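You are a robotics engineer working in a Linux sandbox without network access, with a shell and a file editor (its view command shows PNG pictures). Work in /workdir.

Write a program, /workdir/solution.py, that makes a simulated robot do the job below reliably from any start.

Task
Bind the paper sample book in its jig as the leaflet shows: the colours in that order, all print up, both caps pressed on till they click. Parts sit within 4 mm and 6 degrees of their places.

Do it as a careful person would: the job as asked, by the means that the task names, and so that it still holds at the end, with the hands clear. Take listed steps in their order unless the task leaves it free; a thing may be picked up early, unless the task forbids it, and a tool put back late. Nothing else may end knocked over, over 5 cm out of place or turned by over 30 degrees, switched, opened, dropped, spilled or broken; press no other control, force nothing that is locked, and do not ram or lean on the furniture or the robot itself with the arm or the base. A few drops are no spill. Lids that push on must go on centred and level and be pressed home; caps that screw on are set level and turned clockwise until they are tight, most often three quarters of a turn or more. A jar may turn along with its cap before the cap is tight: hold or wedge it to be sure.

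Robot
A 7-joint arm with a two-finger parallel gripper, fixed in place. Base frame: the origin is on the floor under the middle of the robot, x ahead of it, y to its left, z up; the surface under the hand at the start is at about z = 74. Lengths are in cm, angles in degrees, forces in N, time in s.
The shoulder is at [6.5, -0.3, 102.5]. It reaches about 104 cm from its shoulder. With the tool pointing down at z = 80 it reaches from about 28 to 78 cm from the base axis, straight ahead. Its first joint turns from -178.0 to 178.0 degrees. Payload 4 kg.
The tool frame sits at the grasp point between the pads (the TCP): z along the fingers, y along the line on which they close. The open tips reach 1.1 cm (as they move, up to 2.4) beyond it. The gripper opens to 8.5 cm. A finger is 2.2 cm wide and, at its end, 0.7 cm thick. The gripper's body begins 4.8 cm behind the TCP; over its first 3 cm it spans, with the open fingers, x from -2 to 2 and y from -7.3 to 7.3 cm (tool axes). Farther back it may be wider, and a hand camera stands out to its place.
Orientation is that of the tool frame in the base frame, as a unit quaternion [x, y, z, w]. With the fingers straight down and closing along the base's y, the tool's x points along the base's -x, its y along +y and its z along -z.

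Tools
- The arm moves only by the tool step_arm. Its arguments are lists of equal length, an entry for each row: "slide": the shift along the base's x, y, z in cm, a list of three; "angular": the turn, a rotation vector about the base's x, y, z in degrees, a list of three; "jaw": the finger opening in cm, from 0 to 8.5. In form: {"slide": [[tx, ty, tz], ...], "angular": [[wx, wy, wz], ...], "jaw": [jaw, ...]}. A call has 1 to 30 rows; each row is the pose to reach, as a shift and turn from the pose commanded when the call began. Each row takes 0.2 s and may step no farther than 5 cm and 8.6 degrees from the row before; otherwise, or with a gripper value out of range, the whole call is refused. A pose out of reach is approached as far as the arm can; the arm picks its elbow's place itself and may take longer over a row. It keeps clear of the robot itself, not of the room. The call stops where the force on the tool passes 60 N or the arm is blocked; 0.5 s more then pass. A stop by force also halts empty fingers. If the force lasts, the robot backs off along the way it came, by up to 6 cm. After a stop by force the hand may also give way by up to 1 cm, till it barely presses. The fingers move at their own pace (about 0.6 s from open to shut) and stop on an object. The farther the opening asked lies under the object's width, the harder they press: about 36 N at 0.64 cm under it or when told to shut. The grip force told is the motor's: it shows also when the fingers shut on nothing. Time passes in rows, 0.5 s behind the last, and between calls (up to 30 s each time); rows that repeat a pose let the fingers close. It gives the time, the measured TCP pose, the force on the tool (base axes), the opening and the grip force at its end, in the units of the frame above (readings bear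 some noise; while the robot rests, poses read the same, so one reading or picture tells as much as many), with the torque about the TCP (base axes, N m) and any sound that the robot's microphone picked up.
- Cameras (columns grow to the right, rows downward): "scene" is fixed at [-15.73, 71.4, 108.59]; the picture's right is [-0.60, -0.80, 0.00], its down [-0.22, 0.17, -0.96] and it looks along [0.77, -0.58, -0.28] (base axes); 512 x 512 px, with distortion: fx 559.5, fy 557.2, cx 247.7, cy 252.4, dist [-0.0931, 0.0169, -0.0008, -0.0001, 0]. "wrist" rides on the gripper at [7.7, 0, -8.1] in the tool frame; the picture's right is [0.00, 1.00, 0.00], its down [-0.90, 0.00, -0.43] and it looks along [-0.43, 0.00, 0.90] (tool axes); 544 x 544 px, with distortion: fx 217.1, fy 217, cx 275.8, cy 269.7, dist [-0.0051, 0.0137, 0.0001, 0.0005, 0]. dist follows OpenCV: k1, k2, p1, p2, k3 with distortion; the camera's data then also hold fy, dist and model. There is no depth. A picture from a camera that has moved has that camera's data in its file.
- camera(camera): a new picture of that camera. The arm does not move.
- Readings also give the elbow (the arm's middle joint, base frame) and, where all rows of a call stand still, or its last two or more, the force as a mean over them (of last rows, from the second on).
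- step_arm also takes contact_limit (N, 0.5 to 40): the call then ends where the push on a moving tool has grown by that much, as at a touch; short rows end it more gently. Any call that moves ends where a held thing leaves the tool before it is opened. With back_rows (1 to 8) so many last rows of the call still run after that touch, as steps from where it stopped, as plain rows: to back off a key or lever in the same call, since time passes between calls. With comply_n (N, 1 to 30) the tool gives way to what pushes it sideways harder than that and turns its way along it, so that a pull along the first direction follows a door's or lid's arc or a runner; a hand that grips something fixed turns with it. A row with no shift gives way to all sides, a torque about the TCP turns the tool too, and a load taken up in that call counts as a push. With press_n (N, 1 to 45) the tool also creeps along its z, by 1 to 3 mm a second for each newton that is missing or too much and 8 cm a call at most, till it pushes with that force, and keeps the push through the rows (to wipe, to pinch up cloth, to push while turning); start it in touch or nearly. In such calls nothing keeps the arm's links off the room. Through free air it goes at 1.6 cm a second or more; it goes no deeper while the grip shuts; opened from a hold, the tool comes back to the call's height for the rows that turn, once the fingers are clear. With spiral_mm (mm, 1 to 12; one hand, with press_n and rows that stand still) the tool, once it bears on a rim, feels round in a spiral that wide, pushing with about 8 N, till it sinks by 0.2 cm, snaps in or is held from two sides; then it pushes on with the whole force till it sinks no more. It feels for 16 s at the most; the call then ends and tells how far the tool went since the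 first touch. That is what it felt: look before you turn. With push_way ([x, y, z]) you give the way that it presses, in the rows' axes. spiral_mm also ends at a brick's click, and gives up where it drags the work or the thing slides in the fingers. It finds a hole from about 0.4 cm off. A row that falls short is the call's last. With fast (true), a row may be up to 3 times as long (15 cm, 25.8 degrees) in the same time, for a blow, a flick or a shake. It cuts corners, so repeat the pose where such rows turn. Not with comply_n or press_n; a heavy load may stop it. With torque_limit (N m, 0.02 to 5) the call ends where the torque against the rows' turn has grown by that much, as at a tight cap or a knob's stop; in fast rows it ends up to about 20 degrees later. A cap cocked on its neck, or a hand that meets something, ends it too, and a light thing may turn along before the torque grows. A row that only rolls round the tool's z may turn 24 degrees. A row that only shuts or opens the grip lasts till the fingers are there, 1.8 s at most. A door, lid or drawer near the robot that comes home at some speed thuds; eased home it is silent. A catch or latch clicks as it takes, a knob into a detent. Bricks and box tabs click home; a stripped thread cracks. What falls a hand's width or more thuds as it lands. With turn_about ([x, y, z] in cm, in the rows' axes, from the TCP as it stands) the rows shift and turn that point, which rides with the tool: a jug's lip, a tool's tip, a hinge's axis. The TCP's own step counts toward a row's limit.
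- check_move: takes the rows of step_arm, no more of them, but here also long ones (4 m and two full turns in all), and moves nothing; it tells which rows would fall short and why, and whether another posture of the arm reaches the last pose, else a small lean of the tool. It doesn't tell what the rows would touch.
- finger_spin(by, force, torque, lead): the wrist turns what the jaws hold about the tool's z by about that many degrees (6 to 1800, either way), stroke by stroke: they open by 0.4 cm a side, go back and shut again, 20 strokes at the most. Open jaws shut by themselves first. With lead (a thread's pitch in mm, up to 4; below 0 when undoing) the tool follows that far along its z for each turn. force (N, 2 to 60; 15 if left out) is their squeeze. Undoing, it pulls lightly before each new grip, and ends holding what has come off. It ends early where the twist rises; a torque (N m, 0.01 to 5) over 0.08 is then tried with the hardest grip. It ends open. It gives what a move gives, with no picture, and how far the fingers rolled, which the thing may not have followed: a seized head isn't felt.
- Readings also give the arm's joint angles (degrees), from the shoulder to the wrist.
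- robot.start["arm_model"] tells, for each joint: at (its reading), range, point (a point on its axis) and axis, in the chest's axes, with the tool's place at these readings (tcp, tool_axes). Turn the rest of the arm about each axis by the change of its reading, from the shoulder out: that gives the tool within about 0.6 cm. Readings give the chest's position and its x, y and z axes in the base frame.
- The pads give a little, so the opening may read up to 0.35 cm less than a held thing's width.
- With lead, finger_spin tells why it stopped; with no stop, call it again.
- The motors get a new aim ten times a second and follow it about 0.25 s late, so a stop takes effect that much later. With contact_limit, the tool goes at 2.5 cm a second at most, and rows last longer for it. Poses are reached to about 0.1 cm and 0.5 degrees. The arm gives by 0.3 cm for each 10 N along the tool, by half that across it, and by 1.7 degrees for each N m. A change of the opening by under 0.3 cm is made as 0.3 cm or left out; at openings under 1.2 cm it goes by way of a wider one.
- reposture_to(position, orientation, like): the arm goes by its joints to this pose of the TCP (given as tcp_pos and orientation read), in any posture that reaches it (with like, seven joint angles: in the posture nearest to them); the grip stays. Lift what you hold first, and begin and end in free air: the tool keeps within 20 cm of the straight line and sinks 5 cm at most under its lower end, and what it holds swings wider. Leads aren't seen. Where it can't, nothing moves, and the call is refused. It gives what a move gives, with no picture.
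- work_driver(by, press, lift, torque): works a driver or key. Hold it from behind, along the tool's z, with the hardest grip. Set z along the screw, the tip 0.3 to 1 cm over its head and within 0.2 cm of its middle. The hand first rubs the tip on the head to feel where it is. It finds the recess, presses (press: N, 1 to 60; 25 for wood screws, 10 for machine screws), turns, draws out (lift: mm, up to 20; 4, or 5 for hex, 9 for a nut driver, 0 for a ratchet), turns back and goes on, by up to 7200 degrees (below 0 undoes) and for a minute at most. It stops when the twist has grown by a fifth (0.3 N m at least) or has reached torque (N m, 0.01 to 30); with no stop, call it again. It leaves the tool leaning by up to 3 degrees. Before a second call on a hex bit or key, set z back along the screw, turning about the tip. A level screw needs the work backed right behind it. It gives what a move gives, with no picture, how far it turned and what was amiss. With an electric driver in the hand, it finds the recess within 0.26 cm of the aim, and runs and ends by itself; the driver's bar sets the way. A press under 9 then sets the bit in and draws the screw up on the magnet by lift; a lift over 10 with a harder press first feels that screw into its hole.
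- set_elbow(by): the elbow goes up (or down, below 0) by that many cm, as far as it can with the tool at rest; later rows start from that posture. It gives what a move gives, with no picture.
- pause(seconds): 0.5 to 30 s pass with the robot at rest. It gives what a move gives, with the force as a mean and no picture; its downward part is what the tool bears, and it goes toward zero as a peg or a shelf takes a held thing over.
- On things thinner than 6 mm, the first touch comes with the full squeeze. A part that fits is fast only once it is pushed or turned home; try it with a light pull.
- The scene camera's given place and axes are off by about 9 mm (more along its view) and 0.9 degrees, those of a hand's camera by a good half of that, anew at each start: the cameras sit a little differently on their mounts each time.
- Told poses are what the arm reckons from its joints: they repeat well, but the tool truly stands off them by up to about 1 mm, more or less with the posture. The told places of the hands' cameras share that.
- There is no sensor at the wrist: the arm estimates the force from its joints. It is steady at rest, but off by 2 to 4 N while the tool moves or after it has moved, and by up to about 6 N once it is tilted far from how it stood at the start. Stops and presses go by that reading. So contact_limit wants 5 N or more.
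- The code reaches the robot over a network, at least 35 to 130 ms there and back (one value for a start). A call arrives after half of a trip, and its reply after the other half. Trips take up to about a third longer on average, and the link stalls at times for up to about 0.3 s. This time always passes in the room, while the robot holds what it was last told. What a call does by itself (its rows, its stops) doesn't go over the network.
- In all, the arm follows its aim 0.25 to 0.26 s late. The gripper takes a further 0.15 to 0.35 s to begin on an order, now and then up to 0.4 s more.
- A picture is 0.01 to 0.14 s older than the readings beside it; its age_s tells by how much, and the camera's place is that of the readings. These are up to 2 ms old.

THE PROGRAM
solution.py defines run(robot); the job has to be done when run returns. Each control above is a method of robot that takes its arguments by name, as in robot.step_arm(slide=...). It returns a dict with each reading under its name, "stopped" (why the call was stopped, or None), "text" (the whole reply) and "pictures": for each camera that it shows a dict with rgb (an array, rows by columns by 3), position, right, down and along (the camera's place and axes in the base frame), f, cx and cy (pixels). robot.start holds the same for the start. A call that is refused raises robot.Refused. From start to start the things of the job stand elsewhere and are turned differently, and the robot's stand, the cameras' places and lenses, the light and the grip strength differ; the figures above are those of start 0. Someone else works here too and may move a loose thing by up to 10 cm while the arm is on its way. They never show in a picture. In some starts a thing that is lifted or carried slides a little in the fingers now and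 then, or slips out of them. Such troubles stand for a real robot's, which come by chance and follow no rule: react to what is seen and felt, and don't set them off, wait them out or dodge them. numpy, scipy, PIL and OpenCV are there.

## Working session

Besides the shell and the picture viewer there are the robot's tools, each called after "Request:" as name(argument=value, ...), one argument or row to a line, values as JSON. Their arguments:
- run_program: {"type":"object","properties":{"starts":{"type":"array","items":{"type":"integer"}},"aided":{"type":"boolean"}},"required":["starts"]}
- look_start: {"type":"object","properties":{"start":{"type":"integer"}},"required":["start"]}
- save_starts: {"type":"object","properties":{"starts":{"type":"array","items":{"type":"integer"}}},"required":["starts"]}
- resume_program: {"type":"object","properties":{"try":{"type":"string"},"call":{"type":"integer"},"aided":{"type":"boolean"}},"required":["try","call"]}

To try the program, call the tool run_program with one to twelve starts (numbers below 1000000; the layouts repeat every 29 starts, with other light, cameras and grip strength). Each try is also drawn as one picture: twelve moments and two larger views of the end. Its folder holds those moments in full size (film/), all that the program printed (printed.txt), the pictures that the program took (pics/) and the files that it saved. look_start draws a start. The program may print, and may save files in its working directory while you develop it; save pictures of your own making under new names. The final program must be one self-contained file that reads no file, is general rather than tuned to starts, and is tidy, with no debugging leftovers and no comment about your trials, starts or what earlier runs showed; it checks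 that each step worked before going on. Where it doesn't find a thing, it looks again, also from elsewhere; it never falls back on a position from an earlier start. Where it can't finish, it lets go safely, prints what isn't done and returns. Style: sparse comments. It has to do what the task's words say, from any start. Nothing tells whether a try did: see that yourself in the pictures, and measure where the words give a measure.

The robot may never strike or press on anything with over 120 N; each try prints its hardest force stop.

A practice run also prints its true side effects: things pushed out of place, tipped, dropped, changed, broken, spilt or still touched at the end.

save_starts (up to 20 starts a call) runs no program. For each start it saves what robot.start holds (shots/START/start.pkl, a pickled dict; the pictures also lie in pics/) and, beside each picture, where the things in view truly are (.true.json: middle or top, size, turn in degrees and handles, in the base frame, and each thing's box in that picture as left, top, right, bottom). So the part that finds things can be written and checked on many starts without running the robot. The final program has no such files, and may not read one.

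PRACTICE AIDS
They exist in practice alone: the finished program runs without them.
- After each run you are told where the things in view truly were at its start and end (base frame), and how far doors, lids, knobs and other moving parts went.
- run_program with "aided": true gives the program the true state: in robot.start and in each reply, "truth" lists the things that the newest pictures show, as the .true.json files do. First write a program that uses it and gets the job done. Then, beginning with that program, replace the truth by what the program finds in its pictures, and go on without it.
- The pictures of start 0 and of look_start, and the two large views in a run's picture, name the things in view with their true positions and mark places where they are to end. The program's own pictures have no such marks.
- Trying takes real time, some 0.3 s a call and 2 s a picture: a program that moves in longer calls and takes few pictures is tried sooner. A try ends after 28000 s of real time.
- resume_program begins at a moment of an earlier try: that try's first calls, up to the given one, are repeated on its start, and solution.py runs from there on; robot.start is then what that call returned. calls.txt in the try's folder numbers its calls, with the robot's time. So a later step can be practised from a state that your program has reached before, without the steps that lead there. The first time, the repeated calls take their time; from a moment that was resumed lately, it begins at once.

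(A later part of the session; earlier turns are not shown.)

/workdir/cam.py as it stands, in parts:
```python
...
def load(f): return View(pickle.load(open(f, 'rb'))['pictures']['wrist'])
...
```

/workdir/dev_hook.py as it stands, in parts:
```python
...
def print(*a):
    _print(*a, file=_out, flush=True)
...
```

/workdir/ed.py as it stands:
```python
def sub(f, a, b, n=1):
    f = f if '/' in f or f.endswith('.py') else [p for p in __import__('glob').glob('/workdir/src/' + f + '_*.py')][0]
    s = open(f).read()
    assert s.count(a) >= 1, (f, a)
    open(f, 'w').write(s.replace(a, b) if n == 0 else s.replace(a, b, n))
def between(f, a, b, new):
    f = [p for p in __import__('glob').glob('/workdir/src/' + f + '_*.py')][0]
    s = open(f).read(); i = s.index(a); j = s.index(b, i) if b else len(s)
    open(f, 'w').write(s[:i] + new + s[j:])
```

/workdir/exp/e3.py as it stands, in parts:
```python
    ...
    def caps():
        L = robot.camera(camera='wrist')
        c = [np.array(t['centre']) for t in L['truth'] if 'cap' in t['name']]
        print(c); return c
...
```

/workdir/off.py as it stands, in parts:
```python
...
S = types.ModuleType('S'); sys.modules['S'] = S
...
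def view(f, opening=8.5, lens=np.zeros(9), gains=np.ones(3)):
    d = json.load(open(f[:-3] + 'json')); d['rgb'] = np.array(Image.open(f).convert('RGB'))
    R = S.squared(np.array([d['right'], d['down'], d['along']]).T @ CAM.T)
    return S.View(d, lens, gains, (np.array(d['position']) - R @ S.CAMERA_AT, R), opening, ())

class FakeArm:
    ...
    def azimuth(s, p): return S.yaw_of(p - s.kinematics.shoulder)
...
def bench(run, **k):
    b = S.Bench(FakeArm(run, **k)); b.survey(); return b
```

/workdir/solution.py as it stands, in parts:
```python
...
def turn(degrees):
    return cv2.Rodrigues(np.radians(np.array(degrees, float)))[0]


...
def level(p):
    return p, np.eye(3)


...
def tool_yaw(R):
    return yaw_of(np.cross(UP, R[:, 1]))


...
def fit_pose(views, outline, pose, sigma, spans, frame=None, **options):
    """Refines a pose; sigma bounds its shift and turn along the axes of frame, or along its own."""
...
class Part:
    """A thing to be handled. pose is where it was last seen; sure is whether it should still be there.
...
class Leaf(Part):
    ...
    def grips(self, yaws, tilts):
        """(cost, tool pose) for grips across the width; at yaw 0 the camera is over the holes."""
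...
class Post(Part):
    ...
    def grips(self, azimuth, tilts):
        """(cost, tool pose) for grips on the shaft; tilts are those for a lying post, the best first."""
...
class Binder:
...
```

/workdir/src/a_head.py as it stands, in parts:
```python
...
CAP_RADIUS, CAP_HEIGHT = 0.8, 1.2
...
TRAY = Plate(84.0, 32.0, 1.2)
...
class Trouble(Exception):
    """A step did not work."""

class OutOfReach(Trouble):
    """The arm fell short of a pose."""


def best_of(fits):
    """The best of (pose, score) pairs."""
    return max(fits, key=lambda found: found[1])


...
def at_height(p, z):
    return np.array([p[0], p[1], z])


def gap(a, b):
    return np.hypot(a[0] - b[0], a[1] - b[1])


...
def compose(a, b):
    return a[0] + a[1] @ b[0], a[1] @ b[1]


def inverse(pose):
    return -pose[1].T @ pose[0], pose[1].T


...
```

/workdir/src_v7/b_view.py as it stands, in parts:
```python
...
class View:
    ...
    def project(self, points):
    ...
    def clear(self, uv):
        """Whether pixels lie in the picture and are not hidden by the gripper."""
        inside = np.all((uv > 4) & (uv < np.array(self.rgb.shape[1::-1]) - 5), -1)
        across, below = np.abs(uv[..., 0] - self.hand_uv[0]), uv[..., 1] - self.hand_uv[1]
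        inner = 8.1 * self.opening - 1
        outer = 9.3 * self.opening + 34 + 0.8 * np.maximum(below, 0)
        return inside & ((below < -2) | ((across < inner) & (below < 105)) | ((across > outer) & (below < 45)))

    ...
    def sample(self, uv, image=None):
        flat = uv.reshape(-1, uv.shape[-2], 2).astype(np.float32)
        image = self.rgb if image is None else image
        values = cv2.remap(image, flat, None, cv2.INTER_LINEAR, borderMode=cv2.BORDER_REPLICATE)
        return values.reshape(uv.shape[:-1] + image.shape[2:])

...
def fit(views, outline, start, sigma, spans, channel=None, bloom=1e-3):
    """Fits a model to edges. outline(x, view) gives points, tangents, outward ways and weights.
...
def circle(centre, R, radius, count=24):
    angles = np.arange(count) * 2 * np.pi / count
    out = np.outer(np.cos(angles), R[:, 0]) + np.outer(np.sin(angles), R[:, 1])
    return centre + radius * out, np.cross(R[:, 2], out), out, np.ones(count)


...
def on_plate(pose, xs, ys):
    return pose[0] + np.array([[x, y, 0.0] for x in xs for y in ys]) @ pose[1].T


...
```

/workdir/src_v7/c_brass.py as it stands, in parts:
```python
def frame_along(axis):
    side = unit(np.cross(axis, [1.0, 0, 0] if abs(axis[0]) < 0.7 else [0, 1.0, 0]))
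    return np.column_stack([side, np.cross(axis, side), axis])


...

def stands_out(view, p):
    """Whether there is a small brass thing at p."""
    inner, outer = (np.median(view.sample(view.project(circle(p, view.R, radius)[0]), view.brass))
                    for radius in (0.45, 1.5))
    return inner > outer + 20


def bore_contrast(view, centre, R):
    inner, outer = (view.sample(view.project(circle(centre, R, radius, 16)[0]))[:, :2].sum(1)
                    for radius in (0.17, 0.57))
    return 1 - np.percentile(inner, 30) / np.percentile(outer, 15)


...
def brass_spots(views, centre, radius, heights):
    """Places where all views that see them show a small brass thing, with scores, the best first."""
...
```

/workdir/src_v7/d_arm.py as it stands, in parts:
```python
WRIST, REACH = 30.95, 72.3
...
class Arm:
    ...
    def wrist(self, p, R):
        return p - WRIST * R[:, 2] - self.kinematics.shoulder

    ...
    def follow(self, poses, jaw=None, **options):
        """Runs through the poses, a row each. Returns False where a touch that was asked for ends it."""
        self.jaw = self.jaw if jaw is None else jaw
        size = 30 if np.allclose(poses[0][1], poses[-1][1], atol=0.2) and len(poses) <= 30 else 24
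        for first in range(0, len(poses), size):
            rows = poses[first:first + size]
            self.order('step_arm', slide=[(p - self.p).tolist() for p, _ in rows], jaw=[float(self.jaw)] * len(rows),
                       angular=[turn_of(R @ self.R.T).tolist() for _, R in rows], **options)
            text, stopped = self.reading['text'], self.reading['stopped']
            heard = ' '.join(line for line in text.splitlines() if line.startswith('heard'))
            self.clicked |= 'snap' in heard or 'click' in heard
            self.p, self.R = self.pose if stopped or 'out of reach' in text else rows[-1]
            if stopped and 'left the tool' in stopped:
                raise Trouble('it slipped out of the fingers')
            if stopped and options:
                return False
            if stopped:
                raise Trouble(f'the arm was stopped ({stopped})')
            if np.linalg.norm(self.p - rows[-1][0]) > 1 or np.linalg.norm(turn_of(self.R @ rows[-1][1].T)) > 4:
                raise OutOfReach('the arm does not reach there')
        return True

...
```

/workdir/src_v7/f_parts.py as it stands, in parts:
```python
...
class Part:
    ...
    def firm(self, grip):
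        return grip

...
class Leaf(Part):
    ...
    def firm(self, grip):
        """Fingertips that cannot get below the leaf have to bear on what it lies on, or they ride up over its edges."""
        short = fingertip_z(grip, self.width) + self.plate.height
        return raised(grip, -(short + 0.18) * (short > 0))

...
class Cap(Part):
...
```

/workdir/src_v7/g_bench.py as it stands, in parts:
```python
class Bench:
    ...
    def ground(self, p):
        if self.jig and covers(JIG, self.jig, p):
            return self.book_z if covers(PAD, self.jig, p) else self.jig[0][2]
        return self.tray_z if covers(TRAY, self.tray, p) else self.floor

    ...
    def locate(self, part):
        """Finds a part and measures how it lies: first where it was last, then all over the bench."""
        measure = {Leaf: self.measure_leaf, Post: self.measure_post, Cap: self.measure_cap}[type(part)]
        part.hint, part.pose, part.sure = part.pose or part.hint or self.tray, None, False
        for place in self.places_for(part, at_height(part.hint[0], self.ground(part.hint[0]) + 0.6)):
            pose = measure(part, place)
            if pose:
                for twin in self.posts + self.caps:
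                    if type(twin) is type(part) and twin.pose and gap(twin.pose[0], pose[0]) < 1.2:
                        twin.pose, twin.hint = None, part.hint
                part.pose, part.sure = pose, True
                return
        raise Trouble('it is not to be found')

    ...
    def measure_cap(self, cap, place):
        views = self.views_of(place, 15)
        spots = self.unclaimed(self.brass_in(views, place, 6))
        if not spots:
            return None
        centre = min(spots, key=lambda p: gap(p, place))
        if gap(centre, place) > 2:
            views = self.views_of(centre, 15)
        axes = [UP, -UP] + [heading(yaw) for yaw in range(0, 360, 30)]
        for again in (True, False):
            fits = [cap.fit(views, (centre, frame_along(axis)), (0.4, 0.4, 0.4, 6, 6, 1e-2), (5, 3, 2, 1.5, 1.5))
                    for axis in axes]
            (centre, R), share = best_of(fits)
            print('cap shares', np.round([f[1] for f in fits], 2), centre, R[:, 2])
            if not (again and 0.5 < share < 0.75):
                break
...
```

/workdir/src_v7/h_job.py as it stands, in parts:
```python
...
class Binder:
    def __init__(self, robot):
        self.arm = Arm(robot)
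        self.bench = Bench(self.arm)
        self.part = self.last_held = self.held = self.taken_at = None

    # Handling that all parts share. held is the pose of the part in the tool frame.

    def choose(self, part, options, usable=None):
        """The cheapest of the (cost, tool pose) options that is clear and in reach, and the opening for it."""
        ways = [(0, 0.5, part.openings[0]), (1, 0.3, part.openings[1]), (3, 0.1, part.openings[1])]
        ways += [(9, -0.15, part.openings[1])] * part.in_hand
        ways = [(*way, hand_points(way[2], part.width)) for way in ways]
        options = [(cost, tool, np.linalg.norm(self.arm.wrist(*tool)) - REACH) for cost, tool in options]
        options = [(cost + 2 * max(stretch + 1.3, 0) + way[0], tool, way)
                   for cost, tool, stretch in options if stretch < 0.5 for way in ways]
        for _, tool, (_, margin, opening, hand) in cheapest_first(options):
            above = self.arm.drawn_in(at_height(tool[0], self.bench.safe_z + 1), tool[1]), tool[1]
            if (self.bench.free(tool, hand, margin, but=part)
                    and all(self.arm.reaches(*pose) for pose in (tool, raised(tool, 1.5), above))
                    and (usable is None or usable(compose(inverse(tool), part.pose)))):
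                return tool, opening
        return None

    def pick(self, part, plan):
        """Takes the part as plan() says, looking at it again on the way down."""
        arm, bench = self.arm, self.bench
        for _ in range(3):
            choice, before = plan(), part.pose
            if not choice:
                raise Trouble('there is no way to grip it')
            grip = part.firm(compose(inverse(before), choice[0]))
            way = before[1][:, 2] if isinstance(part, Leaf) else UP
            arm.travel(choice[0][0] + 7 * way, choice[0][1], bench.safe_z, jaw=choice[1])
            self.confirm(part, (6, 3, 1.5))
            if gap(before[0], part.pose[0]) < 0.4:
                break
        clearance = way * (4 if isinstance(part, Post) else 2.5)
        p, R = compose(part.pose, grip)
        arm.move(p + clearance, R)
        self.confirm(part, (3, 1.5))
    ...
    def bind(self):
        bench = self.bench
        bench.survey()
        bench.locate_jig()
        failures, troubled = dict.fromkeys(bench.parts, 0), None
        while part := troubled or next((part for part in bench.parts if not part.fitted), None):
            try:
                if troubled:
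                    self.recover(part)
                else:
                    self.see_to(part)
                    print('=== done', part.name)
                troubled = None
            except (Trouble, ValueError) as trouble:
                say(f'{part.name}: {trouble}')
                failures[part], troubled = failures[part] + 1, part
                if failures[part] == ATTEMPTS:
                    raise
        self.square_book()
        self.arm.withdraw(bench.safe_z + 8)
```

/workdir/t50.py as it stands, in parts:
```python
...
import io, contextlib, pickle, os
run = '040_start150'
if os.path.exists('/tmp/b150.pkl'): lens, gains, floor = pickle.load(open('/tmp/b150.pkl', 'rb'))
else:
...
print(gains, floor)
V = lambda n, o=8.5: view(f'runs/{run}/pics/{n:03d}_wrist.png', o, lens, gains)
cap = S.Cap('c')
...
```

View /tmp/m.png

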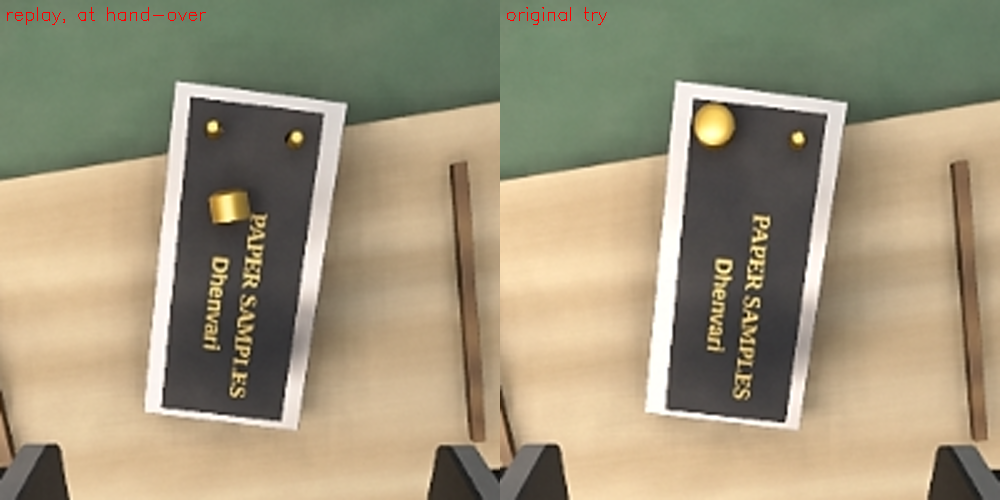

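```bash
cd /workdir && grep -n "class Trouble" -A8 src/a_head.py && python3 - <<'EOF'
from ed import *
between('c', 'def stands_out', 'def bore_contrast', '''def stands_out(view, p):
    """Whether there is a small brass thing at p. Where its face glares, only the bore keeps the hue."""
    rings = [view.project(circle(p, view.R, radius)[0]) for radius in (0.15, 0.45, 1.5)]
    bore, face, around = (np.median(view.sample(uv, view.brass)) for uv in rings)
    glares = np.median(view.sample(rings[1])) > 1.15 * np.median(view.sample(rings[2]))
    return face > around + 20 or (glares and bore > around + 20)


''')
sub('g', '''        centre = min(spots, key=lambda p: gap(p, place))
''', '''        centre = min(spots, key=lambda p: gap(p, place))
        centre = at_height(centre, max(centre[2], self.ground(centre) + CAP_HEIGHT / 2))
''')
sub('g', '''                for twin in self.posts + self.caps:
                    if type(twin) is type(part) and twin.pose and gap(twin.pose[0], pose[0]) < 1.2:
                        twin.pose, twin.hint = None, part.hint
''', '''                for twin in self.posts + self.caps:
                    if type(twin) is type(part) and twin.pose and gap(twin.pose[0], pose[0]) < 1.2:
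                        twin.pose, twin.hint = part.hint if part.hint[0][2] < self.tray_z + 2 else None, part.hint
''')
sub('a', 'class OutOfReach(Trouble):', 'class Slipped(Trouble):\n    pass\n\n\nclass OutOfReach(Trouble):')
sub('d', "raise Trouble('it slipped out of the fingers')", "raise Slipped('it slipped out of the fingers')")
sub('h', "raise Trouble('it slipped out of the fingers')", "raise Slipped('it slipped out of the fingers')")
sub('h', '''        self.part = self.last_held = self.held = self.taken_at = None
''', '''        self.part = self.last_held = self.held = self.taken_at = self.last_grip = None
        self.bad_grips = []
''')
sub('h', '''    def choose(self, part, options, usable=None):''', '''    def bad_record(self, tool):
        """How often a grip much like this one has led to trouble."""
        return sum(gap(p, tool[0]) < 3 and np.trace(R.T @ tool[1]) > 2.7 for p, R in self.bad_grips)

    def choose(self, part, options, usable=None):''')
sub('h', '''        options = [(cost, tool, np.linalg.norm(self.arm.wrist(*tool)) - REACH) for cost, tool in options]
''', '''        options = [(cost + 1.5 * self.bad_record(tool), tool, np.linalg.norm(self.arm.wrist(*tool)) - REACH)
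                   for cost, tool in options]
''')
sub('h', '''            grip = part.firm(compose(inverse(before), choice[0]))
''', '''            self.last_grip, grip = choice[0], part.firm(compose(inverse(before), choice[0]))
''')
sub('h', '''            try:
                if troubled:
''', '''            self.last_grip = None
            try:
                if troubled:
''')
sub('h', '''                failures[part], troubled = failures[part] + 1, part
''', '''                if self.last_grip and not isinstance(trouble, Slipped):
                    self.bad_grips.append(self.last_grip)
                failures[part], troubled = failures[part] + 1, part
''')
EOF
grep -n "class Trouble" -A12 src/a_head.py
cat > t51.py <<'EOF'
from off import *
import pickle
run = '040_start150'
lens, gains, floor = pickle.load(open('/tmp/b150.pkl', 'rb'))
V = lambda n, o=8.5: view(f'runs/{run}/pics/{n:03d}_wrist.png', o, lens, gains)
cap = S.Cap('c'); P = np.array([34.75, 46.26, 75.79]), S.frame_along(-S.UP)
for n in (932, 989, 1110): print('confirm', n, round(cap.fit([V(n, 3.2)], P, cap.sway, (6, 3, 1.5))[1], 2))
for ns in ((1010, 1014, 1018), (1438, 1442, 1446), (1456, 1460, 1464)):
    vs = [V(n) for n in ns]
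    c = S.brass_spots(vs, np.array([34.5, 45, 75.5]), 6, [floor + 0.7, floor + 1.8])[0][1]
    c = S.at_height(c, max(c[2], floor + S.TRAY.height + .6))
    pose, share = S.best_of(cap.fit(vs, (c, S.frame_along(ax)), (0.4, 0.4, 0.4, 6, 6, 1e-2), (5, 3, 2, 1.5, 1.5)) for ax in (S.UP, -S.UP))
    print('measure', ns, pose[0], round(share, 2))
tip = np.array([63.6, 39.9, 84.4])
print('bare post as a cap?', [bool(S.stands_out(V(n), tip + d)) for n in (1532, 1535, 1538, 1624, 1627, 1630) for d in (0, np.array([0, -.08, 0]))])
for n in (920, 924, 928, 1535, 1527):
    v = V(n); P = S.on_plate((np.array([45, 42, 75.8]), np.eye(3)), np.arange(-18, 18, .5), np.arange(-10, 12, .5)); P = P[v.clear(v.project(P))]
    old = np.array([np.subtract(*(np.median(v.sample(v.project(S.circle(p, v.R, r)[0]), v.brass)) for r in (.45, 1.5))) > 20 for p in P])
    new = np.array([bool(S.stands_out(v, p)) for p in P]); print(n, len(P), 'old', old.sum(), 'added', P[new & ~old][:4].tolist())
EOF
python3 t51.py
```

```text
54:class Trouble(Exception):
55-    """A step did not work."""
56-
57-
58-class OutOfReach(Trouble):
59-    """The arm fell short of a pose."""
60-
61-
62-def best_of(fits):
54:class Trouble(Exception):
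55-    """A step did not work."""
56-
57-
58-class Slipped(Trouble):
59-    pass
60-
61-
62-class OutOfReach(Trouble):
63-    """The arm fell short of a pose."""
64-
65-
66-def best_of(fits):
confirm 932 0.62
confirm 989 0.71
confirm 1110 0.71
measure (1010, 1014, 1018) [34.77 46.26 75.75] 0.78
measure (1438, 1442, 1446) [34.76 46.25 75.98] 0.85
measure (1456, 1460, 1464) [34.55 46.66 76.01] 0.88
bare post as a cap? [True, False, False, False, False, False, True, False, False, False, False, False]
920 1967 old 8 added []
924 1967 old 4 added []
928 1617 old 1 added [[34.5, 46.5, 75.8]]
1535 1767 old 108 added []
1527 2411 old 78 added [[55.5, 36.5, 75.8], [56.5, 38.5, 75.8]]
```

```bash
cd /workdir && python3 - <<'EOF'
from ed import *
sub('a', 'class Slipped(Trouble):\n    pass\n', 'class Slipped(Trouble):\n    """The held part left the fingers."""\n')
sub('g', '''                        twin.pose, twin.hint = part.hint if part.hint[0][2] < self.tray_z + 2 else None, part.hint
''', '''                        still_lies = isinstance(part, Cap) and part.hint[0][2] < self.tray_z + 2
                        twin.pose, twin.hint = part.hint if still_lies else None, part.hint
''')
EOF
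cat > t52.py <<'EOF'
from off import *
import pickle
run = '040_start150'
lens, gains, floor = pickle.load(open('/tmp/b150.pkl', 'rb'))
V = lambda n, o=8.5: view(f'runs/{run}/pics/{n:03d}_wrist.png', o, lens, gains)
cap = S.Cap('c')
for tip, sets in (([63.57, 39.8, 84.34], ((1532, 1535, 1538), (1624, 1627, 1630), (1928, 1931, 1934))), ([61.9, 42.85, 84.34], ((563, 566, 569), (789, 792, 796), (1304, 1307, 1310)))):
    for ns in sets:
        vs = [V(n) for n in ns]; a = (S.level(np.array(tip)), (0.1, 0.1, 0.2, 3, 3, 1e-2), (4, 2, 1.5))
        raw = (S.Part.fit(cap, vs, *a)[1] + S.fit_pose(vs, cap.outline, *a, channel=S.by_hue, bloom=.3)[1]) / 2
        print('bare post', ns, 'share', round(cap.fit(vs, *a)[1], 2), 'without the hue test', round(raw, 2))
EOF
python3 t52.py; python3 final.py && cp solution.py final_v4.py && diff final_v3.py final_v4.py; python3 - <<'EOF'
import solution as s, pickle, types, numpy as np, time
start = pickle.load(open(sorted(__import__('glob').glob('/workdir/shots/*/start.pkl'))[0], 'rb'))
b = s.Binder(types.SimpleNamespace(start=start))
b.bench.tray = (np.array([50., 30, 75.2]), s.turn([0, 0, -45]))
cap = b.bench.caps[0]; cap.pose = s.level(np.array([35., 45, 75.8]))
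for k in range(4):
    t = time.time(); tool, _ = b.choose(cap, cap.grips(b.arm.azimuth(cap.pose[0]), (0, 12, 24, 36, 48)))
    print(k, round(s.tool_yaw(tool[1])), round(time.time() - t, 2)); b.bad_grips.append(tool)
EOF
```

```text
bare post (1532, 1535, 1538) share 0.0 without the hue test 0.16
bare post (1624, 1627, 1630) share 0.0 without the hue test 0.17
bare post (1928, 1931, 1934) share 0.0 without the hue test 0.13
bare post (563, 566, 569) share 0.0 without the hue test 0.15
bare post (789, 792, 796) share 0.18 without the hue test 0.18
bare post (1304, 1307, 1310) share 0.0 without the hue test 0.16
unused in by_hue {'span'}
unused in channel {'pose'}
unused in channel {'pose'}
never used run
undefined top self
undefined top self
undefined top self
2141 lines
57a58,61
> class Slipped(Trouble):
>     """The held part left the fingers."""
> 
> 
563,566c567,571
<     """Whether there is a small brass thing at p."""
<     inner, outer = (np.median(view.sample(view.project(circle(p, view.R, radius)[0]), view.brass))
<                     for radius in (0.45, 1.5))
<     return inner > outer + 20
---
>     """Whether there is a small brass thing at p. Where its face glares, only the bore keeps the hue."""
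>     rings = [view.project(circle(p, view.R, radius)[0]) for radius in (0.15, 0.45, 1.5)]
>     bore, face, around = (np.median(view.sample(uv, view.brass)) for uv in rings)
>     glares = np.median(view.sample(rings[1])) > 1.15 * np.median(view.sample(rings[2]))
>     return face > around + 20 or (glares and bore > around + 20)
764c769
<                 raise Trouble('it slipped out of the fingers')
---
>                 raise Slipped('it slipped out of the fingers')
1367c1372,1373
<                         twin.pose, twin.hint = None, part.hint
---
>                         still_lies = isinstance(part, Cap) and part.hint[0][2] < self.tray_z + 2
>                         twin.pose, twin.hint = part.hint if still_lies else None, part.hint
1438a1445
>         centre = at_height(centre, max(centre[2], self.ground(centre) + CAP_HEIGHT / 2))
1490c1497,1498
<         self.part = self.last_held = self.held = self.taken_at = None
---
>         self.part = self.last_held = self.held = self.taken_at = self.last_grip = None
>         self.bad_grips = []
1493a1502,1505
>     def bad_record(self, tool):
>         """How often a grip much like this one has led to trouble."""
>         return sum(gap(p, tool[0]) < 3 and np.trace(R.T @ tool[1]) > 2.7 for p, R in self.bad_grips)
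> 
1499c1511,1512
<         options = [(cost, tool, np.linalg.norm(self.arm.wrist(*tool)) - REACH) for cost, tool in options]
---
>         options = [(cost + 1.5 * self.bad_record(tool), tool, np.linalg.norm(self.arm.wrist(*tool)) - REACH)
>                    for cost, tool in options]
1517c1530
<             grip = part.firm(compose(inverse(before), choice[0]))
---
>             self.last_grip, grip = choice[0], part.firm(compose(inverse(before), choice[0]))
1561c1574
<             raise Trouble('it slipped out of the fingers')
---
>             raise Slipped('it slipped out of the fingers')
2098a2112
>             self.last_grip = None
2106a2121,2122
>                 if self.last_grip and not isinstance(trouble, Slipped):
>                     self.bad_grips.append(self.last_grip)
0 57 0.03
1 12 0.03
2 102 0.03
3 -33 0.03
```

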